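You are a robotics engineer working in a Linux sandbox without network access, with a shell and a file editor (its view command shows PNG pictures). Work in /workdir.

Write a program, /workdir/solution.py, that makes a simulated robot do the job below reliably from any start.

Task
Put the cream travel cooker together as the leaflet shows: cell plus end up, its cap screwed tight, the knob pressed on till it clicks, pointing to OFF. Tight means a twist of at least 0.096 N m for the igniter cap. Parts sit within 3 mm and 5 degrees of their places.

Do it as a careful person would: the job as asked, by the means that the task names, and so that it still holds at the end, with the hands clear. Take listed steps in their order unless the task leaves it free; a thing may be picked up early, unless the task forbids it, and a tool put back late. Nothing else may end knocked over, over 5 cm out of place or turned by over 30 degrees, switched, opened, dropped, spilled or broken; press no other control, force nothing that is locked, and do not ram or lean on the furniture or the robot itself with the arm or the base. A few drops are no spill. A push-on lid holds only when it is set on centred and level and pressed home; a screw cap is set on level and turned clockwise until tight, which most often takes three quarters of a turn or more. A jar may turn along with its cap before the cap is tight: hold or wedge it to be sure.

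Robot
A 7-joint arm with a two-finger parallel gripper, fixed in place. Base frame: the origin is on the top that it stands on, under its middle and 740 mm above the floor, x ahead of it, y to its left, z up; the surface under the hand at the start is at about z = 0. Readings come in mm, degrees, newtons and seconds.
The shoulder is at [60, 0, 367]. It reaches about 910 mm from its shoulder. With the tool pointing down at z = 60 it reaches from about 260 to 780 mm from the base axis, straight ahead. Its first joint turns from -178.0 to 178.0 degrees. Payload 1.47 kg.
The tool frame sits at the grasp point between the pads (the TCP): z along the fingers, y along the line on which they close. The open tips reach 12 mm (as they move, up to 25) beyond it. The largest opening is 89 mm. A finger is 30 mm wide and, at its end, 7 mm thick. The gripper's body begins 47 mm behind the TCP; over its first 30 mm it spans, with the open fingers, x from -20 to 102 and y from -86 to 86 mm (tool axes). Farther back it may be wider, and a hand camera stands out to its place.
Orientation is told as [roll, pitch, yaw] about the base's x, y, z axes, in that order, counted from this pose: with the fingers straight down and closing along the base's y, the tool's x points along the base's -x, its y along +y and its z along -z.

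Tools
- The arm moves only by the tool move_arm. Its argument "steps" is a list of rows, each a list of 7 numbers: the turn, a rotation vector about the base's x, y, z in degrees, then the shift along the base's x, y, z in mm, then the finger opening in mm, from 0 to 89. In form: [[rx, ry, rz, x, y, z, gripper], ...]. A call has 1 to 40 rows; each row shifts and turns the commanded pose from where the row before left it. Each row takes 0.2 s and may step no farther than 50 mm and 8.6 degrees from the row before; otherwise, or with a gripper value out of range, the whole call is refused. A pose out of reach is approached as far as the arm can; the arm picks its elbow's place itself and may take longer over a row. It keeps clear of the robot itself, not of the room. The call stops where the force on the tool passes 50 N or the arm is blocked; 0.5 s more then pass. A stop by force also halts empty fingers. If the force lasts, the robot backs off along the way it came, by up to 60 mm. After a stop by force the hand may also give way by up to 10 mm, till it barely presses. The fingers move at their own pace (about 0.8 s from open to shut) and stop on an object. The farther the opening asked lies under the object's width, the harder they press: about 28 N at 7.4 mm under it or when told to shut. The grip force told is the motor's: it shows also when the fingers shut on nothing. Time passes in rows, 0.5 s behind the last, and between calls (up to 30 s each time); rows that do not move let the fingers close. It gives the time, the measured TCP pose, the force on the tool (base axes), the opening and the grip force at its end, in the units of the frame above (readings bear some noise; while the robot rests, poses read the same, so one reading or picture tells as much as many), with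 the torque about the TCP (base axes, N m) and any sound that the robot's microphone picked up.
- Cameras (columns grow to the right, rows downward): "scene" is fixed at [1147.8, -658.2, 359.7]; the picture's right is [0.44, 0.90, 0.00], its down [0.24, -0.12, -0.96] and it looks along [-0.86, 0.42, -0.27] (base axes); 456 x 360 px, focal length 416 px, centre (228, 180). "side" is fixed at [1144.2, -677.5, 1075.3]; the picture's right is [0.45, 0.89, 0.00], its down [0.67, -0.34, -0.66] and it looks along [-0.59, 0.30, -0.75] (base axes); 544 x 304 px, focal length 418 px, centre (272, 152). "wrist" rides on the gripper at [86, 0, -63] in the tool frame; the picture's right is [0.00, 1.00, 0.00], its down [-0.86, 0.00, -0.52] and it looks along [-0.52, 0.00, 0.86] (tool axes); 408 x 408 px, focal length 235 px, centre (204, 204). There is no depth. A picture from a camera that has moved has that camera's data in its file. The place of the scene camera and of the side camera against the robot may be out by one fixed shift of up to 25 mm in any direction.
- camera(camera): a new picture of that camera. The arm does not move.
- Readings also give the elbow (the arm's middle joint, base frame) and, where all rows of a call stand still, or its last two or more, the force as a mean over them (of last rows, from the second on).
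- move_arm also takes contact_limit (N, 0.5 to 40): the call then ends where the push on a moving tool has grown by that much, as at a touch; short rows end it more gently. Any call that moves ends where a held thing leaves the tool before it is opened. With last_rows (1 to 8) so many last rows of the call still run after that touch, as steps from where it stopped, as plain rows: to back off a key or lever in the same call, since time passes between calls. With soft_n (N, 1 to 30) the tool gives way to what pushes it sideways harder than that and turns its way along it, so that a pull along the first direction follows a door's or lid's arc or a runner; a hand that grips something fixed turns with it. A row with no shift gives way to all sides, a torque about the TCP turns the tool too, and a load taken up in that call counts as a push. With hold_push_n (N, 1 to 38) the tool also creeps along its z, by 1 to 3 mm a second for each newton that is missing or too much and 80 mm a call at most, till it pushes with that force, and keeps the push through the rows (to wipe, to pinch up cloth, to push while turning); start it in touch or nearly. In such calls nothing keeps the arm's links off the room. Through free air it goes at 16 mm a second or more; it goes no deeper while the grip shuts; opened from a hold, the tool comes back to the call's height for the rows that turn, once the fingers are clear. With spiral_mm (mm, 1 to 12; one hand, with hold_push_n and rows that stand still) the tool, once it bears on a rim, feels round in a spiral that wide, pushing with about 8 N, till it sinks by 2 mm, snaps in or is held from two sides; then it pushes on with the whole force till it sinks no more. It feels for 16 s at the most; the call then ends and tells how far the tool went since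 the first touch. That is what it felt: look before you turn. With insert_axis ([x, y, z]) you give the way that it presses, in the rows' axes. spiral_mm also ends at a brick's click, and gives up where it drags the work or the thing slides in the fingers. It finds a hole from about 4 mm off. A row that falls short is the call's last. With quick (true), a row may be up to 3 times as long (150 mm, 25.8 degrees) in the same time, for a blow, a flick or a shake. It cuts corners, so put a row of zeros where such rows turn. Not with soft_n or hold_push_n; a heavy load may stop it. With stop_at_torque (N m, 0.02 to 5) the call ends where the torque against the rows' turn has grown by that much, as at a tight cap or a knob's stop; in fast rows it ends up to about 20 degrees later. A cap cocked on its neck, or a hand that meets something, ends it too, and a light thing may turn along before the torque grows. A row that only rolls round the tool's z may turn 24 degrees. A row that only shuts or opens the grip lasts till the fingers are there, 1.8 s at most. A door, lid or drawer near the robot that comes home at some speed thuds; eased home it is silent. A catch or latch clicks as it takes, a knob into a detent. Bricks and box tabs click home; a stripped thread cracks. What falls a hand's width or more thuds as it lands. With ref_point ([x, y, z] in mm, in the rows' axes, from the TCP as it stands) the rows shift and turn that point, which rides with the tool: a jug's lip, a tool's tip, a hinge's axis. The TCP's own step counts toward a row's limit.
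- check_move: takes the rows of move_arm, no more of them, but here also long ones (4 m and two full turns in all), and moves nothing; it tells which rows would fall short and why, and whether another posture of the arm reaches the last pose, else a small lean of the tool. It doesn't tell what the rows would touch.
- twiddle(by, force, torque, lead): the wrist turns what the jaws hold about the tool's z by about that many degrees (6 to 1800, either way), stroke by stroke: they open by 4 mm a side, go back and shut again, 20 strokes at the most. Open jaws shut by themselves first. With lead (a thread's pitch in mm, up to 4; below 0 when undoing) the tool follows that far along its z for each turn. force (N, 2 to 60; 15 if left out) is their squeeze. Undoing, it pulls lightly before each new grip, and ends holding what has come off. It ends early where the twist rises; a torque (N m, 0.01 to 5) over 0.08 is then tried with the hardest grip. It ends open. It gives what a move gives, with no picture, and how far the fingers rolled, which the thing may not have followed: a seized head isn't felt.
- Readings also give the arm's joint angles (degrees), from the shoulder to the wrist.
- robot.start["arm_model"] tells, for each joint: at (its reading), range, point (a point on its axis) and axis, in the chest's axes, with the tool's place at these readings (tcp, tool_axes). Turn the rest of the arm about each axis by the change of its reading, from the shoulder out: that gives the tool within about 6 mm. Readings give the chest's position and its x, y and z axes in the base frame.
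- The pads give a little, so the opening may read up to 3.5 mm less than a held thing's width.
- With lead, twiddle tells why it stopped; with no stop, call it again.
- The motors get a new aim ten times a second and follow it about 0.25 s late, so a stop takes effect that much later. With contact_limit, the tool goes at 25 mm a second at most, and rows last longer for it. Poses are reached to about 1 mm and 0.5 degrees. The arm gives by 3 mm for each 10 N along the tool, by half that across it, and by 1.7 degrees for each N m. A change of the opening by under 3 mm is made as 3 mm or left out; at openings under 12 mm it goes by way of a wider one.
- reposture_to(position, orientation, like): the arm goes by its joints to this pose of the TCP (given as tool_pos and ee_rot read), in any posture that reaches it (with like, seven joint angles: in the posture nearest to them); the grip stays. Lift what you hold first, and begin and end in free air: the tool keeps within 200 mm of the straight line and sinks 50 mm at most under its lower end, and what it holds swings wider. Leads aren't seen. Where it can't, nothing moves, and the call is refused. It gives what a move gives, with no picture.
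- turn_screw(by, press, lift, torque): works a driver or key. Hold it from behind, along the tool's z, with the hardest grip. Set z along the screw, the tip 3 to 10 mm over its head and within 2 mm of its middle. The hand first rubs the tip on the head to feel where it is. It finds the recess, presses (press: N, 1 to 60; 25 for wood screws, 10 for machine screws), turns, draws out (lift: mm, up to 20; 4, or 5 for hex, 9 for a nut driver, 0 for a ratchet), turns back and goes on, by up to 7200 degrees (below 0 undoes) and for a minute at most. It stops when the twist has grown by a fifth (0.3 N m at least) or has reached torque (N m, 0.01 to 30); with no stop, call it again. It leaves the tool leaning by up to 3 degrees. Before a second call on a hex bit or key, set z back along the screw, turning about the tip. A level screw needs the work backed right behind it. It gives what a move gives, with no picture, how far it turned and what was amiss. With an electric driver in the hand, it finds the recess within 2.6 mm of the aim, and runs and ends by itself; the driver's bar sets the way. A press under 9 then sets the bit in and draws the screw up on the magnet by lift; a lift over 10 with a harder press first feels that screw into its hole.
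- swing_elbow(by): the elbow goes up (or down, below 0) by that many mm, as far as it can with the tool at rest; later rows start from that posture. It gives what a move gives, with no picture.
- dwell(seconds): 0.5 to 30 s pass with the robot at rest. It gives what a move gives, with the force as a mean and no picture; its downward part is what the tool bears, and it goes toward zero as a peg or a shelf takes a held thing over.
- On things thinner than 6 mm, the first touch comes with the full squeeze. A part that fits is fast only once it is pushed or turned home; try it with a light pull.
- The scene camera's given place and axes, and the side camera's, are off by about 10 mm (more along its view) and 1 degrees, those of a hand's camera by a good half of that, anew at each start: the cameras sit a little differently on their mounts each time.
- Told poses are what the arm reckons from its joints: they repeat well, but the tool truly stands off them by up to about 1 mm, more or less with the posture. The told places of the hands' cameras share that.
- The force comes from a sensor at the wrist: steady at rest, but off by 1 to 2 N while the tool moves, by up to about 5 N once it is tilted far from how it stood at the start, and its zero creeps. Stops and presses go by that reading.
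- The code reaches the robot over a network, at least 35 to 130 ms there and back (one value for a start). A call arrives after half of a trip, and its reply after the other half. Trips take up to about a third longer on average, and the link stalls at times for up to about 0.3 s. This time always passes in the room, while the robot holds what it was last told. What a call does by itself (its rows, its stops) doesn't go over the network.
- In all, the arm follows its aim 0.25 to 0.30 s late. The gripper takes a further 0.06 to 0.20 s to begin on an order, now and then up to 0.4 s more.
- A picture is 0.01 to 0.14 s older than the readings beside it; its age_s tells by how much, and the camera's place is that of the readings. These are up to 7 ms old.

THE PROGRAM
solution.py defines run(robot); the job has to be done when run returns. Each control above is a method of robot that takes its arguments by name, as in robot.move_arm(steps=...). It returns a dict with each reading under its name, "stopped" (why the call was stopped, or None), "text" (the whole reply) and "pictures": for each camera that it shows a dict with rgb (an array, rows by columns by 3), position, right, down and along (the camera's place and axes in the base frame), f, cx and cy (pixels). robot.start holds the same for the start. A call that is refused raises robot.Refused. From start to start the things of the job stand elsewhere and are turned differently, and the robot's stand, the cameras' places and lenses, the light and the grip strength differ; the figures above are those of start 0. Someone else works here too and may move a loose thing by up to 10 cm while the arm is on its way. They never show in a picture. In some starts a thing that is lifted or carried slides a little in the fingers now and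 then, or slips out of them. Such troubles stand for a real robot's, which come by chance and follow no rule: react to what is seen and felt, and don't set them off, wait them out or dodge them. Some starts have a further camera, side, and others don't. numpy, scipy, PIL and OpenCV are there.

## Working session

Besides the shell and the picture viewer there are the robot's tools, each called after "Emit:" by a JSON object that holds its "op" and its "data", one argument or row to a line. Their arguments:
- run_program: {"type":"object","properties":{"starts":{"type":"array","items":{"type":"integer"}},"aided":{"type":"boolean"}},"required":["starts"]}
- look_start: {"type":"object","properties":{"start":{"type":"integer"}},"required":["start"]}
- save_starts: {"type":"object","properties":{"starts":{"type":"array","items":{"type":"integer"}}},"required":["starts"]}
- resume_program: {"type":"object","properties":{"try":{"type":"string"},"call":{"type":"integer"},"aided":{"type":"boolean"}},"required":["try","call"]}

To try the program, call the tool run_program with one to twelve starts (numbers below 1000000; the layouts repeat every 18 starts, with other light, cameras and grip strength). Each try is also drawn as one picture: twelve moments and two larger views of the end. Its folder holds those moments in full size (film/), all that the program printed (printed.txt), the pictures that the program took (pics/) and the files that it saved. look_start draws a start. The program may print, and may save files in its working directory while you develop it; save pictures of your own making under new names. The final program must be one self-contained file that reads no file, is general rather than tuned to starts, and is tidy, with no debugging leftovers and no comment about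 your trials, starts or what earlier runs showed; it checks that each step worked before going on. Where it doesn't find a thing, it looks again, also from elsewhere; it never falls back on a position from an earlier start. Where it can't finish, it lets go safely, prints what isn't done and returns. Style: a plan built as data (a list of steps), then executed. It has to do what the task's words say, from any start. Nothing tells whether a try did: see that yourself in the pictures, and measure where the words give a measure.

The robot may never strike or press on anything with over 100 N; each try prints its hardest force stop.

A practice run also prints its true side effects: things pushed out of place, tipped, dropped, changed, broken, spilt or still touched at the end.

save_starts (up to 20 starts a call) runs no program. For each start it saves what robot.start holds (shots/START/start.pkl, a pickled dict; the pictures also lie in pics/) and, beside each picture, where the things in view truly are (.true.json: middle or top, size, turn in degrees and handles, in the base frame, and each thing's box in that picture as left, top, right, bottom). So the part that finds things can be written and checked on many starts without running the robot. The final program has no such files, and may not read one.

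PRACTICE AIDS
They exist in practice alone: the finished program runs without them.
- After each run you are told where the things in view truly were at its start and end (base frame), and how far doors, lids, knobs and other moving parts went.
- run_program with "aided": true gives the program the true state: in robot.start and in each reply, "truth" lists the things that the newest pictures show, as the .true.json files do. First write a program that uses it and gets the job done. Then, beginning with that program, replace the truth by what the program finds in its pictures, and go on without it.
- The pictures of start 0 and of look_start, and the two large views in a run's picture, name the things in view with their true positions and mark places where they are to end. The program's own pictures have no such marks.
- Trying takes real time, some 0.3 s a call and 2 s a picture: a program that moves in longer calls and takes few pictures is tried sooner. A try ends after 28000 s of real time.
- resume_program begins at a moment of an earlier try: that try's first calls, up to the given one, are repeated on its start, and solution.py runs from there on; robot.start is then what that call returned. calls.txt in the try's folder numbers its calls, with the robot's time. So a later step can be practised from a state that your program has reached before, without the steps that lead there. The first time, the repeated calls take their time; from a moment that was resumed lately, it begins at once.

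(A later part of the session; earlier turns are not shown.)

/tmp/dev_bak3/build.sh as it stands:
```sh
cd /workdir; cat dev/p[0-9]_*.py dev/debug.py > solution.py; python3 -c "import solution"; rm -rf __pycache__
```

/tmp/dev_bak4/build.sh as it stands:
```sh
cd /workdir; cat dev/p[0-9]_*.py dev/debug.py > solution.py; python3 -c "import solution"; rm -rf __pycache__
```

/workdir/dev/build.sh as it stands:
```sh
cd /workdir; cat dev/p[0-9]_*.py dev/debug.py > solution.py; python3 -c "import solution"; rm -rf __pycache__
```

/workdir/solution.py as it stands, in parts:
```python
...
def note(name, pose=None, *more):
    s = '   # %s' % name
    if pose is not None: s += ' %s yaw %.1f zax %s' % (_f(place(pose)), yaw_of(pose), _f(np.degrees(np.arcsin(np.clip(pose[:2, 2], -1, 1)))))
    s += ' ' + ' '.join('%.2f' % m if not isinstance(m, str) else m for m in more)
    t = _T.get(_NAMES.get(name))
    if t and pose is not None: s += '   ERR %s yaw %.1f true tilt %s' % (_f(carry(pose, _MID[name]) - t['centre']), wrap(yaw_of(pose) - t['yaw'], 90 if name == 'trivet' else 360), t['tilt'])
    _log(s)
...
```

```bash
cd /workdir && cat dev/p4_arm.py dev/p5_parts.py
```

```text
# ---------------------------------------------------------------- the arm

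UPPER_ARM, FOREARM = 298.0, 351.0
WRIST_BACK, WRIST_ASIDE = 247.0, 76.0
WRIST_RANGE = (160.0, 632.0)
ROLL_RANGE, MOST_SLANT, MOST_RECLINE = 160.0, 63.0, 40.0
STILL = np.zeros(6)


class Trouble(Exception):
    """A step did not go as it should."""


def tool_pose(point, yaw, lean=0.0):
    """Fingers down; a lean above zero tips them toward the camera's side."""
    return shift(*point) @ turn(z=yaw) @ turn(y=lean) @ DOWN


def slant_of(pose):
    """The angle by which the fingers are off pointing down."""
    return 180 - tilt_of(pose)


def swing_of(pose):
    """The rotation vector that takes fingers pointing down to those of the pose."""
    axis = np.cross(-UP, pose[:3, 2])
    return axis / max(length(axis), 1e-9) * np.degrees(np.arctan2(length(axis), -pose[2, 2]))


class Arm:
    """Moves the tool to poses, and keeps the latest readings."""

    def __init__(self, robot):
        self.robot = robot
        self.reading = robot.start
        self.opening = OPEN
        self.sounds = []
        self.aim, self.free_moves = self.pose, 0
        self.shoulder = np.add(robot.start["chest position"], robot.start["arm_model"]["point"][0])

    @property
    def pose(self):
        pose = shift(*self.reading["tool_pos"])
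        pose[:3, :3] = Rotation.from_euler("xyz", self.reading["ee_rot"], degrees=True).as_matrix()
        return pose @ DOWN

    @property
    def gap(self):
        return self.reading["finger_gap"]

    @property
    def force(self):
        return np.array(self.reading.get("mean force", self.reading["ft_force"]))

    def azimuth(self, point):
        return bearing(point - self.shoulder)

    def plane(self, pose):
        """The azimuth of the upright plane in which the arm lies at a pose."""
        return self.azimuth(carry(pose, (0, 0, -WRIST_BACK)))

    def roll(self, pose):
        """The wrist's turn at a pose; it is zero with the camera on the far side of the hand."""
        upright = turn(*-swing_of(pose)) @ pose
        return wrap(yaw_of(upright) - self.plane(pose))

    def heel(self, pose):
        """The angle by which the hand leans out of the arm's plane; much of it twists wrist and elbow."""
        return np.degrees(np.arcsin(abs(pose[:3, 2] @ heading(self.plane(pose) + 90))))

    def wrist(self, pose):
        """The way from the shoulder to the wrist, with the elbow up."""
        joint = carry(pose, (0, 0, -WRIST_BACK))
        outward = heading(self.azimuth(joint))
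        outward -= pose[:3, 2] * (outward @ pose[:3, 2])
        return joint - WRIST_ASIDE * outward / length(outward) - self.shoulder

    def recline(self, pose):
        """The angle by which the upper arm leans back, into room that no camera shows."""
        wrist = self.wrist(pose)
        cosine = (UPPER_ARM ** 2 + wrist @ wrist - FOREARM ** 2) / (2 * UPPER_ARM * length(wrist))
        return np.degrees(np.arcsin(wrist[2] / length(wrist)) - np.arcsin(np.clip(cosine, -1, 1)))

    def strain(self, pose, *beside):
        """How awkward a pose is for the arm, with others of the same attitude; infinite if out of reach."""
        roll, recline = self.roll(pose), self.recline(pose)
        stretches = [length(self.wrist(each)) for each in (pose, *beside)]
        spare = min(min(stretches) - WRIST_RANGE[0], WRIST_RANGE[1] - max(stretches))
        if spare < 0 or abs(roll) > ROLL_RANGE or slant_of(pose) > MOST_SLANT or recline > MOST_RECLINE:
            return np.inf
        return ((roll / 90) ** 2 + 4 * ramp(spare, 40, 0) + 6 * ramp(recline, 20, MOST_RECLINE)
                + 30 * ramp(self.heel(pose), 15, 40))

    def within_reach(self, pose):
        """The pose, brought nearer or farther on its level if it is too much for the arm."""
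        outward = 5 * heading(self.azimuth(place(pose)))
        for _ in range(60):
            if length(self.wrist(pose)) > WRIST_RANGE[1]:
                pose = shift(*-outward) @ pose
            elif self.recline(pose) > MOST_RECLINE:
                pose = shift(*outward) @ pose
        return pose

    def heard(self, *words):
        return any(word in sound for word in words for sound in self.sounds)

    def call(self, control, **arguments):
        try:
            self.reading = getattr(self.robot, control)(**arguments)
        except self.robot.Refused as refusal:
            raise Trouble(str(refusal)) from refusal
        self.sounds.append(str(self.reading.get("heard", "")))
        return self.reading

    def send(self, rows, **options):
        """Runs rows of turn and shift; returns why they were stopped, or None."""
        rows = [[float(value) for value in row] + [float(self.opening)] for row in rows]
        for first in range(0, len(rows), 40):
            if self.call("move_arm", steps=rows[first:first + 40], **options)["stopped"]:
                break
        return self.reading["stopped"]

    def _coordinates(self, pose):
        """Azimuth, radius, height, yaw and swing. The yaw counts on through the wrist's range."""
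        offset = place(pose) - self.shoulder
        yaw = self.roll(pose) + self.plane(pose) + 180
        return np.r_[bearing(offset), length(offset[:2]), offset[2], yaw, swing_of(pose)]

    def path(self, start, target, pace=40.0, turn_pace=7.5):
        """Poses from start to target, on an arc around the shoulder."""
        first, last = self._coordinates(start), self._coordinates(target)
        change = last - first
        way = length([np.radians(change[0]) * max(first[1], last[1]), change[1], change[2]])
        count = int(max(way / pace, length(change[3:]) / turn_pace)) + 1
        return [shift(*(self.shoulder + c[1] * heading(c[0]) + c[2] * UP)) @ turn(*c[4:]) @ turn(z=c[3]) @ DOWN
                for c in np.linspace(first, last, count + 1)]

    def take_stock(self):
        """After a touch, the pose that the motors aim at has to be learnt anew."""
        self.aim, self.free_moves = self.pose, 0

    def go(self, target, pace, **options):
        """Heads for a pose; returns why it was stopped, or None."""
        poses = self.path(self.aim, target, pace)
        rows = [np.r_[turn_between(a, b), place(b) - place(a)] for a, b in zip(poses, poses[1:])]
        stopped = self.send(rows + [STILL] * 2, **options)
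        miss = np.r_[place(self.pose) - place(target), turn_between(target, self.pose)]
        if stopped or length(miss[:3]) > 2.5:
            self.take_stock()
            return stopped or ("a pose was out of reach" if length(miss[:3]) > 20 else None)
        self.free_moves += 1
        self.aim = nudged(target, place(target), miss / min(self.free_moves, 3))
        return None

    def move(self, target, pace=30.0):
        """Goes to a pose through free air."""
        stopped = self.go(target, pace)
        if stopped:
            raise Trouble(stopped)

    def touches(self, target, pace, limit):
        """Creeps toward a pose; tells whether something was met on the way."""
        return bool(self.go(target, pace, contact_limit=limit))

    def feel_in(self):
        """Bears down lightly and circles until the held thing sinks into its seat."""
        self.send([STILL] * 5, hold_push_n=6, spiral_mm=4, insert_axis=[0, 0, -1])
        self.ease()

    def nudge(self, step):
        self.send([np.r_[0, 0, 0, step], STILL, STILL])

    def ease(self):
        """Gives way to the force on the tool until the arm no longer strains."""
        for _ in range(15):
            if length(self.force) > 3:
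                self.nudge(np.clip(self.force / 3, -4, 4))
        self.take_stock()

    def wait(self):
        self.send([STILL] * 3)

    def grip(self, opening):
        self.opening = float(np.clip(opening, 0, OPEN))
        self.wait()

    def reposture(self, target, bends=(-20, 110, 70)):
        """Goes by the joints to a pose in free air, ending untwisted and with the elbow up."""
        angles = Rotation.from_matrix((target @ DOWN)[:3, :3]).as_euler("xyz", degrees=True)
        like = [self.plane(target), bends[0], 0, bends[1], 0, bends[2], -self.roll(target)]
        self.call("reposture_to", position=place(target).tolist(), orientation=angles.tolist(),
                  like=[float(angle) for angle in like])
        self.wait()
        self.take_stock()

    def square_elbow(self):
        """The elbow drifts aside as the arm moves; this brings it back on top, with the tool in place."""

        def far_aside():
            return abs((self.reading["elbow"] - self.shoulder) @ heading(self.plane(self.pose) + 90)) > 45

        for _ in range(4):
            if far_aside():
                self.call("swing_elbow", by=300)
                self.take_stock()
        joints = self.reading["joint angles"]
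        if abs(joints[2]) > 15 and self.heel(self.aim) < 16 and not far_aside():
            with suppress(Trouble):
                self.reposture(self.aim, joints[1::2])


# ---------------------------------------------------------------- the parts

@dataclass(frozen=True, eq=False)
class Part:
    name: str
    shape: Shape
    seat: tuple             # where its foot is to end, in the cooker's frame
    entry: float            # the height of its foot when it first meets the cooker
    grips: tuple            # in its own frame: the point between the fingertips, and the tool's yaw
    width: float            # between the pads
    waist: float = 0.0      # the height at which it is held to be stood up; zero if it is held off its axis
    period: float = 0.0     # the turn after which it looks the same; zero if it is round
    ledge: float = 0.0      # the height below which the fingertips cannot follow it into its seat
    sinks: float = 0.0      # how far it goes down while it is fastened

    def twist(self, pose):
        """How far it is turned from the right way, at a pose in the cooker's frame."""
        return wrap(yaw_of(pose), self.period) if self.period else 0.0

    def spins(self, pose, swing):
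        """The poses within a swing about its axis whose outlines differ."""
        return spun(pose, range(-swing, swing + 1, 3) if self.shape is TRIVET else [0])

    def is_home(self, pose):
        return self.is_on(pose, 0) and abs(self.twist(pose)) < 3

    def is_on(self, pose, proud):
        """Whether it sits centred and level on its seat, standing out by no more than that."""
        off = carry(pose, self.shape.middle) - self.shape.middle - self.seat
        return length(off[:2]) < 2.7 and -4 < off[2] < proud + 2.2 and tilt_of(pose) < 4


def around_axis(height):
    return tuple((height * UP, yaw) for yaw in range(0, 360, 10))


def along_rim(radius, height, places):
    return tuple((radius * heading(at) + height * UP, at + side) for at in places for side in (-90, 90))


SPILL_BOWL = Part("bowl", BOWL, (0, 0, WELL_FLOOR), JET_TOP, along_rim(59, 14, range(0, 360, 15)), 4, ledge=RIM_TOP)
GAS_BURNER = Part("burner", BURNER, (0, 0, WELL_FLOOR), JET_TOP, around_axis(24), 56, waist=38)
FLAME_CROWN = Part("crown", CROWN, (0, 0, 93), 100, around_axis(3), 58, waist=11.5)
PAN_TRIVET = Part("trivet", TRIVET, (0, 0, DECK), RIM_TOP, along_rim(61.6, 45.5, PRONGS), 48, period=90)
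IGNITER_CELL = Part("cell", CELL, (*TUBE, 40), TUBE_TOP, around_axis(31), 14, waist=29, ledge=TUBE_TOP)
IGNITER_CAP = Part("cap", CAP, (*TUBE, DECK), 90.5, around_axis(8), 31, waist=12, sinks=4)
GAS_KNOB = Part("knob", KNOB, (*STEM, 72), STEM_TOP, around_axis(9.5), 32, waist=15, period=360, sinks=1)

LEANS = (0, -8, 8, -15, 15, -22, 22, -30, 30)
TOPPLED = 40.0
PLAY = 18.0  # by which the fingers are wider than a part as they go around it


def grip_at(part, point, yaw, lean):
    """The tool's pose when the lowest corners of the fingertips flank a point."""
    corner = FINGER_HALF * abs(np.sin(np.radians(lean))) * UP
    return tool_pose(point + corner, yaw, lean) @ shift(z=-fingertip(part.width))


def ways_to_tip(part, pose, tilt, sites):
    """Cost, grip and goals for each way to tip a part to a tilt. Sites are a cost and frames on the ground."""

    def off_the_ground(grip, stance):
        dip = max(2 - carry(stance @ grip, finger_corners(part.width))[:, 2].min(), 0)
        return inverse(stance) @ shift(z=dip) @ stance @ grip

    lying, ways = part.shape.grounded(pose), []
    shortfalls = [0] if tilt else np.arange(0, 4 + part.width / 3, 6)  # the wider it is, the farther it rights itself
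    for yaw, lean in product(range(0, 360, 30), range(-180, 180, 4)):
        grip = tool_pose(part.waist * UP, yaw, lean) @ shift(z=8 - fingertip(part.width))
        if abs((pose @ grip)[2, 1]) > 0.06 or slant_of(pose @ grip) > MOST_SLANT:
            continue
        for short, side in product(shortfalls, (0, 180)):
            rest = turn(y=tilt + short) @ turn(z=side - yaw)
            if slant_of(rest @ grip) < MOST_SLANT:
                rest = part.shape.grounded(rest)
                raised = off_the_ground(off_the_ground(grip, lying), rest)
                ways += [(cost + short / 2, raised, [frame @ rest for frame in frames]) for cost, frames in sites]
    return ways


def settle_spin(part, view, seen, before):
    """Gives a fitted pose its spin, which the outline of a round thing leaves open."""
    if part is PAN_TRIVET:
        return seen
    seen = seen @ turn(z=yaw_of(inverse(seen) @ before))
    aimed = aim_pointer(view, seen) if part is GAS_KNOB and tilt_of(seen) < TOPPLED else None
    return seen if aimed is None else aimed


class Bench:
    """What is known to stand where."""

    def __init__(self):
        self.cooker = None
        self.scenery = {STAND: np.eye(4)}   # shape: its pose
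        self.loose = {}                     # part: its pose
        self.seated = {}                    # part: its pose in the cooker's frame
        self.lost = {}                      # part: the point at which to look for it first
        self.clearing = None                # the place that the bowl leaves free on its tray

    def things(self, but=None):
        """The shapes and poses of all that is known, but for one shape."""
        found = list(self.scenery.items()) + [(COOKER, self.cooker)] * (self.cooker is not None)
        found += [(part.shape, pose) for part, pose in self.loose.items()]
        found += [(part.shape, self.cooker @ pose) for part, pose in self.seated.items()]
        return [(shape, pose) for shape, pose in found if but is None or shape.solids[0] not in but.solids]

    def clearances(self, points, but=None):
        """How near the points come to each thing that is close by."""
        found = [40.0]
        for shape, pose in self.things(but):
            local = carry(inverse(pose), points)
            local = local[np.linalg.norm(local - shape.middle, axis=1) < shape.radius + 25]
            if len(local):
                found.append(shape.distance(local).min())
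        return np.array(found)

    def crowding(self, tool, gap, but=None, spare=0.0):
        """How cramped the hand is at a pose; infinite if it cannot be there. The tips may have room to spare."""
        tips, palm = carry(tool, finger_points(round(gap))) + spare * UP, carry(tool, PALM_POINTS)
        if tips[:, 2].min() < 0 or palm[:, 2].min() < 9:
            return np.inf
        around_palm = self.clearances(palm, but)
        if around_palm.min() < 3:
            return np.inf
        return np.sum(np.maximum(12 - np.r_[self.clearances(tips, but), around_palm - 6], 0) ** 2) / 13

    def guise(self, part):
        """The shape that a loose part shows: the cell's includes its holder as long as it stands in it."""
        holder = self.scenery.get(HOLDER)
        if part is IGNITER_CELL and holder is not None and length(place(holder) - place(self.loose[part])) < 3:
            return CELL_IN_HOLDER
        return part.shape

    def lose(self, part, point):
        self.loose.pop(part, None)
        self.seated.pop(part, None)
        self.lost[part] = point * [1, 1, 0]

    def record(self, part, pose):
        """Notes where a part was seen, as seated or as loose."""
        for table in (self.loose, self.seated, self.lost):
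            table.pop(part, None)
        local = inverse(self.cooker) @ pose
        if part.is_on(local, part.sinks) if part.sinks else part.is_home(local):
            self.seated[part] = local
        else:
            self.loose[part] = pose
```

```bash
cd /workdir && sed -n 1,300p dev/p6_job.py
```

```text
# ---------------------------------------------------------------- getting about and finding things

GLIMPSED, SEEN, UNMOVED, CLEARLY_SEEN = 0.2, 0.3, 0.36, 0.4
STEADY = (0.4, 0.4, FIXED, FIXED, FIXED, 0.15)
STANDING = (9, 9, 0.3, FIXED, FIXED, 5)
SEATED = (1, 1, 3, 3, 3, 3)
IN_HAND = (1, 0.3, 3, 0.5, 5, 1)
CAMERA = (86, 0, -63)
ROLLS = (0, -80, 80)
ROUGH_GAINS = ((1, 1, 1), (1, 1.08, 1.16), (1.14, 1.07, 1))
CALIBRATION_POSES = ((70, 290, 0), (0, 150, -45), (0, 150, -135), (0, 150, 45), (0, 150, 135), (-70, 290, 90))


class Scout:
    """Takes the hand camera about, and keeps the bench up to date with what it shows."""

    def __init__(self, robot):
        self.robot, self.arm, self.mount, self.bench = robot, Arm(robot), Mount(), Bench()
        self.held = None                # the part between the fingers
        self.hold = None                # its pose in the tool's frame
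        self.balked = []                # tool poses from which a part could not be seen or got at
        self.unmoved = UNMOVED          # the likeness that shows the cooker to be where it was

    def look(self, mount=None):
        near = [(fingers(round(self.arm.gap)), self.arm.pose)]
        return View(self.robot.camera(camera="wrist")["pictures"]["wrist"], mount or self.mount, near)

    def has_room(self, tool):
        """Whether the hand and its load keep well clear of everything at a pose."""
        body = np.vstack([PALM_POINTS, finger_points(round(max(self.arm.gap, self.arm.opening)))])
        if self.held:
            body = np.vstack([body, carry(self.hold, self.held.shape.cloud[::3])])
        return self.bench.clearances(carry(tool, body)).min() > 20

    def travel(self, target):
        """Goes to a pose, as high as it takes to pass over everything on the way."""
        arm, start = self.arm, self.arm.aim
        for height in np.arange(min(start[2, 3], target[2, 3]), 700, 15):
            ends = [arm.within_reach(shift(z=max(height - pose[2, 3], 0)) @ pose) for pose in (start, target)]
            if height > 400 or all(map(self.has_room, arm.path(*ends, 25, 15))):
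                break
        if height > start[2, 3] + 1:
            arm.move(ends[0], 20)
        arm.move(ends[1])
        arm.square_elbow()
        arm.move(target)

    def overhead(self, azimuth):
        """The pose from which the camera looks straight down from high up."""
        pose = tool_pose((0, 0, 0), azimuth + 180, 31)
        eye = self.arm.shoulder * [1, 1, 0] + 480 * heading(azimuth) + 600 * UP
        return put(pose, eye - carry(pose, CAMERA))

    def views_of(self, point, rolls):
        """Looks at a point from a forearm's length above it, with each roll of the wrist that there is room for."""
        azimuth = self.arm.azimuth(point)
        for roll in rolls:
            options = []
            for swing, height in product(range(-50, 51, 10), (235, 305)):
                upright = tool_pose(40 * heading(azimuth + roll) + height * UP, azimuth + 180 + roll)
                tool = shift(*point) @ turn(*swing * heading(azimuth + 90)) @ upright
                cost = abs(swing) / 5 + height / 8 + self.arm.strain(tool) + self.bench.crowding(tool, OPEN)
                if cost < np.inf and self.has_room(tool):
                    options.append((cost, tool))
            if options:
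                self.travel(min(options, key=itemgetter(0))[1])
                yield self.look()

    def view_of(self, point):
        for view in self.views_of(point, ROLLS):
            return view
        raise Trouble("there is no room for the hand to look from")

    def find_cooker(self):
        """Finds the cooker from high up, then calibrates the camera's mount on it."""
        arm = self.arm
        ahead = arm.azimuth(self.robot.start["tool_pos"])
        arm.move(shift(z=420 - arm.pose[2, 3]) @ arm.pose)
        arm.reposture(self.overhead(ahead))
        for aside in (0, -25, -50, -75, -100, 25, 50, 75, 100):
            arm.move(self.overhead(ahead + aside))
            found = [(*spot_cooker(self.look(mount)), mount) for mount in map(Mount, ROUGH_GAINS)]
            cooker, likeness, self.mount = max(found, key=itemgetter(1))
            note("cooker", cooker, likeness, *[entry[1] for entry in found])
            if likeness > SEEN:
                break
        else:
            raise Trouble("the cooker is nowhere to be seen")
        middle, views = carry(cooker, COOKER.middle * [1, 1, 0]), []
        azimuth = arm.azimuth(middle)
        for out, height, roll in CALIBRATION_POSES:
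            arm.move(tool_pose(middle + out * heading(azimuth) + height * UP, azimuth + 180 + roll))
            arm.square_elbow()
            views.append(self.look())
        cooker = calibrate(views, self.mount, cooker)
        note("cooker", cooker, *[view.likeness(COOKER, cooker) for view in views])
        note("mount", self.mount.offset)
        if min(view.likeness(COOKER, cooker) for view in views) < CLEARLY_SEEN:
            raise Trouble("the views of the cooker do not agree")
        self.bench.cooker, self.mount.gains = cooker, white_balance(views, cooker)
        note("gains", None, *self.mount.gains)

    def survey(self):
        """Finds the leaflet and the large parts from high up, then the small ones beside the bowl."""
        bench, views = self.bench, []
        for aside in (40, 0, -40):
            self.travel(self.overhead(self.arm.azimuth(place(bench.cooker)) + aside))
            views.append(self.look())

        def in_views(shape, level, yaws, pixels_apart):
            poses, others = [], bench.things(STAND)
            for view in views:
                start = shift(*place(view.camera)[:2], level)
                offsets = grid((380, 380, 0), pixels_apart * view.pixel_size(place(start)))
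                poses += search([view], shape, spun(start, yaws), offsets, others)
            return best_fit(views, shape, poses, FLAT, others, reaches=(6, 4, 3, 2, 2))

        bench.loose, bench.scenery = {}, {STAND: np.eye(4)}
        leaflet, likeness = in_views(LEAFLET, 0, range(0, 360, 6), 4.5)
        note("leaflet", leaflet, likeness)
        if likeness > 0.25:
            bench.scenery[LEAFLET_BULK] = leaflet
        for part, yaws in ((PAN_TRIVET, range(0, 90, 5)), (SPILL_BOWL, [0])):
            self.accept(part, *in_views(part.shape, TRAY_FLOOR, yaws, 2), least=0.2)
        self.locate(SPILL_BOWL)
        self.survey_tray(place(bench.loose.get(SPILL_BOWL, bench.cooker)))

    def survey_tray(self, bowl):
        bench, view = self.bench, self.view_of(bowl)
        bench.clearing = bowl
        for part in (GAS_BURNER, FLAME_CROWN, IGNITER_CELL, GAS_KNOB, IGNITER_CAP):
            shape, level = (CELL_IN_HOLDER, HOLDER_FLOOR) if part is IGNITER_CELL else (part.shape, 0)
            self.accept(part, *spot(view, shape, [shift(*bowl[:2], TRAY_FLOOR + level)], 220, bench.things()))
            if shape is CELL_IN_HOLDER and part in bench.loose:
                bench.scenery[HOLDER] = bench.loose[part]
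        tray, likeness = spot(view, TRAY, spun(shift(*bowl[:2]), range(0, 90, 3)), 100, bench.things())
        note("tray", tray, likeness)
        if likeness > 0.2:
            bench.scenery[TRAY_RIM] = tray

    def accept(self, part, pose, likeness, least=SEEN):
        note(part.name, pose, likeness)
        if likeness > least:
            self.bench.record(part, pose)
        else:
            self.bench.lose(part, place(pose if likeness else self.bench.cooker))

    def examine(self, part, point):
        """Looks at a place from three sides; gives the likeliest pose of a part there, and its likeness."""
        views = list(self.views_of(point * [1, 1, 0], ROLLS[::-1]))[::-1]
        if len(views) < 2:
            return shift(*point), 0.0
        pose, likeness = self.on_seat(part, views)
        if likeness < CLEARLY_SEEN:
            ways = attitudes(60, range(0, 90, 15)) if part is PAN_TRIVET else attitudes(180, [0])
            pose, likeness = spot_fallen(views, part.shape, ways, point, self.bench.things())
            pose = settle_spin(part, views[0], pose, turn(z=bearing(pose[:3, 2])) @ turn(y=tilt_of(pose)))
        note(part.name, pose, likeness, "tilt", tilt_of(pose), *[view.likeness(part.shape, pose, self.bench.things()) for view in views])
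        return pose, likeness

    def locate(self, part):
        """Looks for a lost part where it was last, then on all sides of the cooker."""
        bench, found = self.bench, []
        if part not in bench.lost:
            return
        self.arm.opening, last, middle = OPEN, bench.lost[part], carry(bench.cooker, COOKER.middle)
        sides = [middle + 170 * heading(yaw_of(bench.cooker) + side) for side in range(0, 360, 90)]
        for point in sorted([last, *sides], key=lambda side: length(side - last)):
            pose, likeness = self.examine(part, point)
            if likeness > GLIMPSED and length((place(pose) - point)[:2]) > 70 and length(place(pose) - middle) < 520:
                pose, likeness = self.examine(part, place(pose))
            found.append((pose, likeness))
            if likeness > CLEARLY_SEEN:
                break
        pose, likeness = max(found, key=itemgetter(1))
        if likeness < SEEN:
            raise Trouble(f"the {part.name} is nowhere to be seen")
        bench.record(part, pose)

    def sight(self, part, view, leeway):
        """Finds a loose part anew, and makes sure that it has not moved by more than the leeway."""
        bench = self.bench
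        before, shape = bench.loose[part], bench.guise(part)
        seen, likeness = spot(view, shape, part.spins(before, 6), 8, bench.things(shape))
        note(part.name, seen, likeness)
        if likeness < CLEARLY_SEEN:
            elsewhere = spot(view, shape, part.spins(before, 45), 130, bench.things(shape))
            note(part.name, *elsewhere)
            if elsewhere[1] > max(CLEARLY_SEEN, likeness + 0.08):
                seen, likeness = elsewhere
        if likeness < SEEN:
            bench.lose(part, place(before))
            self.balked.append(self.arm.pose)
            raise Trouble(f"the {part.name} is not where it was")
        bench.loose[part] = settle_spin(part, view, seen, before)
        if shape is CELL_IN_HOLDER:
            bench.scenery[HOLDER] = seen
        if length(place(seen) - place(before)) > leeway:
            raise Trouble(f"the {part.name} has moved")

    def sight_cooker(self, view, close_up=False):
        """Refines the cooker's pose; if it has been moved, finds it anew and has the step begin again."""
        bench = self.bench
        seen, likeness = best_fit([view], COOKER, [bench.cooker], STEADY, self.load() + bench.things(COOKER))
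        note("cooker", seen, likeness)
        if likeness > self.unmoved - 0.12 * close_up:
            bench.cooker = seen
            return
        for view in self.views_of(carry(bench.cooker, COOKER.middle), ROLLS):
            view.near += self.load()
            seen, anew = spot(view, COOKER, spun(bench.cooker, range(-48, 49, 3)), 140)
            note("cooker", seen, anew)
            if anew > SEEN:
                if length(carry(seen, (*TUBE, DECK)) - carry(bench.cooker, (*TUBE, DECK))) < 2:
                    self.unmoved = likeness - 0.05
                bench.cooker = seen
                break
        raise Trouble("the cooker had to be found anew")

    def on_seat(self, part, views):
        """The pose of a part that is taken to be on its seat, and how well the views bear it out."""
        due = self.bench.cooker @ shift(*part.seat)
        starts = [shift(z=rise) @ pose for rise, pose in product((0, 2, 4, 7), part.spins(due, 3))]
        seen, likeness = best_fit(views, part.shape, starts, SEATED, self.bench.things(part.shape))
        seen = settle_spin(part, views[0], seen, due)
        note("seated", inverse(due) @ seen, likeness)
        return seen, likeness

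    def track(self, view):
        """Follows the held part as it slides or swings between the pads."""
        tool, part = self.arm.pose, self.held
        if self.dropped():
            raise Trouble(f"the {part.name} has left the fingers")
        pads, before = tool @ shift(z=fingertip(part.width) - 6), tool @ self.hold
        swung = [pads @ turn(y=swing) @ inverse(pads) @ before for swing in range(-24, 25, 3)]
        offsets = grid((5, 0, 10), 1.25) @ tool[:3, :3].T - 6 * UP
        others, least = self.bench.things(), 0.2
        for starts in ([before], search([view], part.shape, [before], offsets, others),
                       search([view], part.shape, swung, offsets, others)):
            seen, likeness = best_fit([view], part.shape, starts, IN_HAND, others, frame=pads)
            if likeness > least + 0.05:
                self.hold, least = inverse(tool) @ settle_spin(part, view, seen, before), likeness
        note("hold", self.hold, least)
        note(part.name, tool @ self.hold)

    def load(self):
        return [(self.held.shape, self.arm.pose @ self.hold)] if self.held else []

    def dropped(self):
        return self.held is not None and self.arm.gap < self.held.width - 3.5


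# ---------------------------------------------------------------- handling

class Job(Scout):
    """The actions of the plan. Each one checks its outcome, and does nothing if it is not needed."""

    def __init__(self, robot):
        super().__init__(robot)
        self.origin = None  # the pose from which the held part was taken
        self.goal = None    # the pose at which it is to be set down, in the cooker's frame

    def misgivings(self, tool):
        """The cost of coming at a part much as the hand has done in vain."""
        return sum(8 * ramp(length(turn_between(tool, other)), 40, 0) for other in self.balked)

    def ways_to_seat(self, part, _pose):
        """Cost, grip and goals for each way to bring a part that stands to its seat."""
        goals = spun(self.bench.cooker @ shift(*part.seat), np.arange(0, 360, part.period or 15))
        return [(abs(lean) / 3, grip_at(part, *grip, lean), goals) for grip, lean in product(part.grips, LEANS)]

    def ways_to_stand(self, part, pose):
        """The same from its side onto its foot, in the clearing or where it lies."""
        spots = ((0, self.bench.clearing), (6, place(pose) - place(part.shape.grounded(pose))))
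        return ways_to_tip(part, pose, 0, [(cost, spun(shift(*at), range(0, 360, 20))) for cost, at in spots])

    def ways_to_right(self, part, pose):
        """These, and the ways to lay it in the clearing first so that it is easy to stand up from there."""
        lying = part.shape.grounded(turn(y=90))
        sites = [(15 + self.easiest(part, frame @ lying, self.ways_to_stand)[0], [frame])
                 for frame in spun(shift(*self.bench.clearing), range(0, 360, 30))]
        return self.ways_to_stand(part, pose) + ways_to_tip(part, pose, 90, sites)

    def easiest(self, part, pose, ways):
        """Cost, grip and goal of the way that is least awkward for arm and hand."""
        arm, bench, shape = self.arm, self.bench, self.bench.guise(part)

        def strain(tool):
            return arm.strain(tool, tool @ shift(z=-95), shift(z=70) @ tool)

        best = (np.inf, None, None)
        ways = [(cost + strain(pose @ grip), grip, goals) for cost, grip, goals in ways(part, pose)]
        for cost, grip, goals in sorted(ways, key=itemgetter(0)):
            if cost >= best[0]:
                break
            grasp = pose @ grip
            cost += self.misgivings(grasp) + bench.crowding(grasp @ shift(z=-50), OPEN, shape)
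            cost += max(bench.crowding(grasp, part.width + play, shape) for play in (0, PLAY))
            ends = [(cost + strain(goal @ grip), goal) for goal in goals if cost < best[0]]
            for total, goal in sorted(ends, key=itemgetter(0)):
```

```bash
cd /workdir && sed -n 301,570p dev/p6_job.py; cat dev/debug.py dev/drops.py dev/judge.py
```

```text
                if total < best[0]:
                    total += bench.crowding(goal @ grip, part.width + 10, shape, spare=21 if part.ledge else 14)
                if total < best[0]:
                    best = total, grip, goal
        return best

    def take(self, part, ways):
        """Closes in on a loose part, looking again at each stage, then grips and lifts it."""
        arm, bench, views = self.arm, self.bench, []
        shape, arm.opening = bench.guise(part), OPEN
        for back, leeway in ((95, 30), (50, 3)):
            before = bench.loose[part]
            cost, grip, goal = self.easiest(part, before, ways)
            if cost == np.inf:
                raise Trouble(f"the hand cannot get at the {part.name}")
            note("grasp", before @ grip, cost, arm.roll(before @ grip), slant_of(before @ grip), slant_of(goal @ grip), tilt_of(goal))
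            self.travel(before @ grip @ shift(z=-back))
            views.append(self.look())
            self.sight(part, views[-1], leeway)
        pose = settle_spin(part, views[1], fit(views, shape, bench.loose[part], STANDING), before)
        arm.grip(part.width + PLAY)
        self.reach_in(pose @ grip, 11 if tilt_of(pose) > TOPPLED else 3)
        self.sight(part, self.look(), 2.5)
        arm.grip(0)
        if not -3.5 < arm.gap - part.width < 7.5:
            bench.lose(part, place(pose))
            raise Trouble(f"the fingers did not close on the {part.name}")
        view = self.look()
        pose = settle_spin(part, view, fit([view], shape, bench.loose.pop(part), FLAT), pose)
        self.held, self.hold = part, inverse(arm.pose) @ pose
        self.origin, self.goal = pose, inverse(bench.cooker) @ goal
        note("hold", self.hold)
        note(part.name, pose)
        if arm.touches(shift(z=35) @ arm.aim, 5, 9):
            if not self.dropped():
                self.held, bench.loose[part] = None, pose
            raise Trouble(f"the {part.name} did not come up with the hand")
        arm.sounds.clear()
        self.track(self.look())

    def reach_in(self, grasp, leeway):
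        """Slides the open fingers in; they may be held up by what lies under the part, within a leeway."""
        arm = self.arm
        if not arm.touches(grasp, 3, 5):
            return
        if length(place(arm.pose) - place(grasp)) > leeway:
            self.balked.append(grasp)
            raise Trouble("the fingers met something on their way in")
        arm.move(shift(z=2 + fingertip(arm.gap - PLAY) - fingertip(arm.gap)) @ arm.pose)

    def over_goal(self, rise):
        return shift(z=rise) @ self.bench.cooker @ self.goal @ inverse(self.hold)

    def let_go(self, part):
        """Opens the fingers a little and draws them back."""
        arm, self.held = self.arm, None
        arm.grip(max(arm.gap, part.width) + 12)
        arm.move(arm.pose @ shift(z=-55), 10)
        arm.grip(OPEN)

    def set_down(self, part):
        """Lowers the held part until it bears on what is under its goal, and leaves it there."""
        arm = self.arm
        self.travel(self.over_goal(30))
        self.track(self.look())
        arm.move(self.over_goal(20), 10)
        arm.touches(self.over_goal(-6), 1.5, 3)
        self.bench.lose(part, carry(arm.pose @ self.hold, part.shape.middle))
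        self.let_go(part)

    def stand_up(self, part):
        """Sets a part that has toppled back on its foot, a quarter turn at a time."""
        for _ in range(6):
            if part not in self.bench.loose or not part.waist or tilt_of(self.bench.loose[part]) < TOPPLED:
                return
            self.take(part, self.ways_to_right)
            self.set_down(part)
            self.locate(part)
        raise Trouble(f"the {part.name} does not stay upright")

    def pick(self, part):
        if part in self.bench.loose:
            self.take(part, self.ways_to_seat)

    def seat(self, part):
        """Lines the held part up with its seat by sight, lowers it by touch and lets it go."""
        if self.held is not part:
            return
        arm, lead = self.arm, part.entry - part.seat[2]

        def lowered(rise):
            tool = self.over_goal(rise)
            return shift(z=max(part.ledge + 2 - carry(tool, finger_corners(part.width))[:, 2].min(), 0)) @ tool

        def proud():
            return (arm.pose - lowered(part.sinks))[2, 3]

        self.travel(self.over_goal(lead + 35))
        for rise in (8, 4):
            view = self.look()
            self.track(view)
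            self.sight_cooker(view)
            if arm.touches(self.over_goal(lead + rise), 5, 6):
                raise Trouble(f"the {part.name} met something over its seat")
        arm.touches(lowered(-4), 1.5, 3)
        note("proud", arm.pose @ self.hold, proud())
        if proud() > 1.5 and part.waist and not self.dropped():
            arm.feel_in()
            note("proud", arm.pose @ self.hold, proud())
        self.sight_cooker(self.look(), close_up=True)
        if proud() > 4.5 or self.dropped():
            raise Trouble(f"the {part.name} did not go into its seat")
        self.bench.seated[part] = shift(z=part.sinks) @ self.goal
        self.let_go(part)

    def straddle(self, part):
        """Sets the open fingers around a part that sits on the cooker, and makes sure of how it sits."""
        arm, bench = self.arm, self.bench
        arm.opening = part.width + 14
        point = carry(bench.cooker, part.seat) + (part.sinks + 9.5) * UP
        options = (grip_at(part, point, arm.azimuth(point) + 180 + roll, lean)
                   for roll, lean in product((30, 70, 110), LEANS))
        grasp = inverse(bench.cooker) @ min(options, key=lambda tool: (
            slant_of(tool) + arm.strain(tool) + self.misgivings(tool) + bench.crowding(tool, arm.opening, part.shape)))
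        self.travel(bench.cooker @ grasp @ shift(z=-50))
        self.sight_cooker(self.look())
        self.reach_in(bench.cooker @ grasp, 3)
        view = self.look()
        self.sight_cooker(view, close_up=True)
        self.accept(part, *self.on_seat(part, [view]))
        if part not in bench.seated:
            self.balked.append(arm.pose)
            raise Trouble(f"the {part.name} does not sit level on its seat")

    def screw(self, part):
        """Turns the cap clockwise until it resists with twice the twist that counts as tight."""
        self.straddle(part)
        stopped = None
        for _ in range(2):
            stopped = stopped or self.arm.call("twiddle", by=900, force=20, torque=0.2, lead=2)["stopped"]
        self.arm.take_stock()
        self.let_go(part)
        if "torque asked" not in str(stopped):
            raise Trouble(f"the {part.name} did not get tight")

    def point_to_off(self, part):
        """Turns the gripped knob on its stem if its pointer is off the mark."""
        seen, likeness = self.on_seat(part, [self.look()])
        twist = part.twist(inverse(self.bench.cooker) @ seen)
        if likeness > SEEN and abs(twist) > 1.2:
            self.arm.move(nudged(self.arm.aim, place(seen), np.r_[0, 0, 0, 0, 0, -twist]))

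    def press(self, part):
        """Pushes the knob down, a little harder each time, until it clicks."""
        arm, bench = self.arm, self.bench
        self.straddle(part)
        arm.grip(0)
        self.point_to_off(part)
        for _ in range(40):
            if not arm.heard("snap", "click") and arm.force[2] < 44:
                arm.nudge(np.r_[np.clip(arm.force[:2] / 6, -1.5, 1.5), -1.5])
        arm.ease()
        self.point_to_off(part)
        self.let_go(part)
        if not arm.heard("snap", "click"):
            bench.loose[part] = bench.cooker @ bench.seated.pop(part)
            raise Trouble(f"the {part.name} did not click")

    def inspect(self, part):
        """Makes sure that a part is home; in doubt, looks from other sides too."""
        bench, view = self.bench, self.look()

        def home():
            return part in bench.seated and part.is_home(bench.seated[part])

        self.sight_cooker(view)
        self.accept(part, *self.on_seat(part, [view]))
        if not home():
            bench.lose(part, carry(bench.cooker, part.seat))
            self.locate(part)
        if not home():
            raise Trouble(f"the {part.name} does not sit as it should")

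    def stand_clear(self):
        self.sight_cooker(self.view_of(carry(self.bench.cooker, COOKER.middle)))

    def recover(self):
        """Frees the hand after a trouble, so that the step can begin anew."""
        arm = self.arm
        arm.wait()
        arm.ease()
        if self.dropped():
            self.bench.lose(self.held, carry(arm.pose @ self.hold, self.held.shape.middle))
            self.held = None
        if not self.held and arm.opening == 0:
            arm.grip(arm.gap + 14)
        arm.touches(arm.within_reach(shift(z=40) @ arm.pose), 5, 12)

    def give_up(self):
        """Puts back what is held and leaves the hand open above the table."""
        if self.held:
            self.goal = inverse(self.bench.cooker) @ self.origin
            with suppress(Trouble):
                self.set_down(self.held)
        if self.held:
            self.arm.touches(shift(z=-self.arm.pose[2, 3]) @ self.arm.pose, 5, 4)
            self.let_go(self.held)
        self.recover()


# ---------------------------------------------------------------- the plan

@dataclass(frozen=True)
class Step:
    title: str
    actions: tuple
    arguments: tuple = ()


BRING = (Job.locate, Job.stand_up, Job.pick, Job.seat)
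ATTEMPTS = 7
PLAN = [
    Step("find the cooker", (Job.find_cooker,)),
    Step("find the parts", (Job.survey,)),
    Step("set the spill bowl into the well", (*BRING, Job.inspect), (SPILL_BOWL,)),
    Step("set the burner on the jet", (*BRING, Job.inspect), (GAS_BURNER,)),
    Step("set the flame crown on top", (*BRING, Job.inspect), (FLAME_CROWN,)),
    Step("set the trivet on the deck", (*BRING, Job.inspect), (PAN_TRIVET,)),
    Step("put the cell in, plus end up", (*BRING, Job.inspect), (IGNITER_CELL,)),
    Step("screw the cap on tight", (*BRING, Job.screw, Job.inspect), (IGNITER_CAP,)),
    Step("press the knob on, pointing to OFF", (*BRING, Job.press, Job.inspect), (GAS_KNOB,)),
    Step("take the hand away", (Job.stand_clear,)),
]


def carry_out(job, step):
    """Tries a step until it works; returns None, or the last trouble."""
    problem = None
    job.balked, job.unmoved = [], UNMOVED
    for _ in range(ATTEMPTS):
        try:
            for action in step.actions:
                note("== " + step.title, None, action.__name__)
                action(job, *step.arguments)
            return None
        except Trouble as trouble:
            note("TROUBLE", None, str(trouble))
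            print(f"{step.title}: {trouble}")
            problem = trouble
        with suppress(Trouble):
            job.recover()
    return problem


def run(robot):
    job = Job(robot)
    for index, step in enumerate(PLAN):
        if carry_out(job, step):
            with suppress(Trouble):
                job.give_up()
            print("Not done:", "; ".join(left.title for left in PLAN[index:]))
            return
    print("The cooker is put together.")


import pickle as _pk, time as _time
_NAMES = dict(bowl='steel spill bowl', burner='grey burner', crown='brass flame crown', trivet='black trivet', cell='igniter cell', cap='igniter cap', knob='red gas knob', cooker='cream travel cooker', leaflet='cooker leaflet')
_MID = dict(bowl=(0, 0, 17), burner=(0, 0, 23), crown=(0, 0, 10), trivet=(0, 0, 31), cell=(0, 0, 25), cap=(0, 0, 12), knob=(0, 0, 11), cooker=(33, 11, 42), leaflet=(0, 96, 133))
_T = {}; _LOG = []
def _log(s): _LOG.append(s.replace("the force on the tool changed by as much as was asked; the commanded pose now lies on the row's line, as far along as the tool got", 'TOUCH').replace('move_ar ', ''))
def _f(v, n=1): return '[' + ' '.join('%.*f' % (n, x) for x in v) + ']'
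def note(name, pose=None, *more):
    s = '   # %s' % name
    if pose is not None: s += ' %s yaw %.1f zax %s' % (_f(place(pose)), yaw_of(pose), _f(np.degrees(np.arcsin(np.clip(pose[:2, 2], -1, 1)))))
    s += ' ' + ' '.join('%.2f' % m if not isinstance(m, str) else m for m in more)
    t = _T.get(_NAMES.get(name))
    if t and pose is not None: s += '   ERR %s yaw %.1f true tilt %s' % (_f(carry(pose, _MID[name]) - t['centre']), wrap(yaw_of(pose) - t['yaw'], 90 if name == 'trivet' else 360), t['tilt'])
    _log(s)
_STD = ('time', 'tool_pos', 'ee_rot', 'ft_force', 'wrist_torque', 'finger_gap', 'grasp_force', 'joint angles', 'elbow', 'joints allow', 'chest', 'taken', 'stops so far')
class _Spy:
    def __init__(s, r):
        s._r = r; s.start = r.start; s.Refused = r.Refused; s._n = 0; s._t0 = _time.time(); s._last = r.start
        _T.update({t['name']: t for t in r.start.get('truth', [])})
    def __getattr__(s, k):
        def f(**a):
            if _time.time() - s._t0 > 4500: raise TimeoutError('practice limit')
            s._n += 1; o = getattr(s._r, k)(**a)
            _T.update({t['name']: t for t in o.get('truth') or []})
            if k == 'camera':
                l = s._last; _log('%d pic' % s._n)
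                _pk.dump(dict(pic=o['pictures'][a['camera']], truth=dict(_T), tool=(l['tool_pos'], l['ee_rot'], l['finger_gap'])), open('v%03d.pkl' % s._n, 'wb'))
            elif 'tool_pos' in o:
                s._last = o; st = a.pop('steps', None)
                ex = ' | '.join(l for l in o['text'].splitlines() if not l.startswith(_STD) and not l.startswith('mean'))
                _log('%d t%.0f %s %s%s -> %s %s F%s T%s gap %.1f/%.0f q %s el%.0f %s' % (s._n, o['time'], k[:7], '%dx%s g%.0f ' % (len(st), _f(np.sum(st, 0)[2:6], 0), st[-1][6]) if st else '', a if a and k != 'reposture_to' else '', _f(o['tool_pos']), _f(o['ee_rot']), _f(o['ft_force']), _f(o['wrist_torque'], 2), o['finger_gap'], o['grasp_force'], _f(np.array(o['joint angles'])[[2, 3, 6, 1]], 0), o['elbow'][2], ('!! ' + ex if ex else '') + (' STOP ' + o['stopped'] if o['stopped'] and o['stopped'] not in ex else '')))
            else: _log('%d %s %s' % (s._n, k, o['text']))
            return o
        return f
_run = run
def run(robot):
    t0 = _time.time(); _LOG.clear(); _T.clear()
    try: _run(_Spy(robot))
    finally:
        _log('real %.0f s, cpu %.0f s' % (_time.time() - t0, _time.process_time())); open('log.txt', 'w').write('\n'.join(_LOG) + '\n')


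# practice only: lets go of a part on purpose, to exercise the recovery
_DROPS = {606: dict(cell='lift'), 568: dict(bowl=0.3, trivet=0.9), 328: dict(cell=0.5), 389: dict(knob='rise', cap='rise'), 336: dict(burner='rise', knob=0.6), 311: dict(crown=0.8, cap=0.5),
          380: dict(burner=0.5), 580: dict(crown=0.6, trivet=0.3), 324: dict(bowl=0.85, crown=1.0), 318: dict(burner=0.7, trivet='rise'), 316: dict(cell=0.9, knob=1.0), 581: dict(crown=0.3, cap=1.0)}
_seat, _todo = Job.seat, []
def _dropping(job, part):
    if not _todo: _todo.append(dict(_DROPS.get(round([t for t in job.robot.start['truth'] if 'travel' in t['name']][0]['centre'][0]), {})))
    if job.held is part and part.name in _todo[0]:
        when, arm = _todo[0].pop(part.name), job.arm; move = arm.move
        def drop(rows):
            arm.opening = arm.gap + 6; arm.send(rows + [STILL] * 3); arm.grip(0); arm.take_stock(); arm.move = move
            raise Trouble('PRACTICE DROP')
        def spied(target, pace=30.0):
            if length((place(target) - place(arm.aim))[:2]) < 40: return move(target, pace)
            if when == 'rise': drop([])
            poses = arm.path(arm.aim, target, pace); rows = [np.r_[turn_between(a, b), place(b) - place(a)] for a, b in zip(poses, poses[1:])]
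            k = max(int(when * len(rows)), 2); gap = arm.gap
            arm.call('move_arm', steps=[[float(x) for x in r] + [0.0 if i < k - 1 else gap + 6] for i, r in enumerate(rows[:k + 1])]); drop([])
        if when == 'lift': drop([])
        arm.move = spied
    _seat(job, part)
_dropping.__name__ = 'seat'
PLAN = [Step(s.title, tuple(_dropping if a is _seat else a for a in s.actions), s.arguments) for s in PLAN]
exec(open('/workdir/dev/off.py').read())
Z=dict(bowl=71,burner=77,crown=103,trivet=101,cell=65,cap=82,knob=83)
for d in sorted(glob.glob('/workdir/runs/%s*'%sys.argv[1]),key=lambda d:int(d.split('start')[1])):
    log=open(d+'/log.txt').read(); v=load(sorted(glob.glob(d+'/v*.pkl'))[-1],Mount()); bad=[]; worst=0
    if v.truth:
        c=tpose(v,'cooker')
        for n,p in PARTS.items():
            t=v.truth[NAMES[n]]; e=carry(inverse(c),t['centre'])-[*p.seat[:2],Z[n]]; y=wrap(t['yaw']-yaw_of(c),p.period) if p.period else 0; worst=max(worst,length(e))
            if length(e)>3.2 or t['tilt']>2 or abs(y)>2: bad.append('%s %s tilt %d yaw %d'%(n,e.round(),t['tilt'],y))
    F=max(length([float(x) for x in f.split()]) for f in re.findall(r' F\[(.*?)\]',log))
    print(os.path.basename(d),'worst %.1f'%worst,bad,'F%.0f'%F,'elbow',min(map(int,re.findall(r' el(\d+)',log))),'spirals',log.count('spiral_mm'),'leant',log.count('leant'),'blocked',log.count('was blocked'),'q3',max(abs(int(x)) for x in re.findall(r' q \[(-?\d+)',log)[2:]),'troubles',log.count('TROUBLE'),log.splitlines()[-1])
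```

```bash
cd /workdir && cat > dev/final.sh <<'EOF'
cd /workdir
python3 - <<'PY'
import glob, re
parts = [open(f).read().strip('\n') for f in sorted(glob.glob('dev/p[0-9]_*.py'))]
text = '\n\n\n'.join(parts) + '\n'
text = re.sub(r'(?m)^ *note\(.*\)\n', '', text)
open('solution.py', 'w').write(text)
print(len(text.splitlines()), 'lines; longest', max(map(len, text.splitlines())))
PY
python3 -c "import solution"; rm -rf __pycache__
grep -n "note(\|truth\|open(\|pickle" solution.py
EOF
sh dev/final.sh; python3 -m pyflakes solution.py 2>&1 | head; awk 'length>120{print FILENAME": "FNR": "length}' solution.py
cp -r dev /tmp/dev_bak5
sh dev/build.sh; cat dev/drops.py >> solution.py
```

```text
1594 lines; longest 120
python3.13: No module named pyflakes
```

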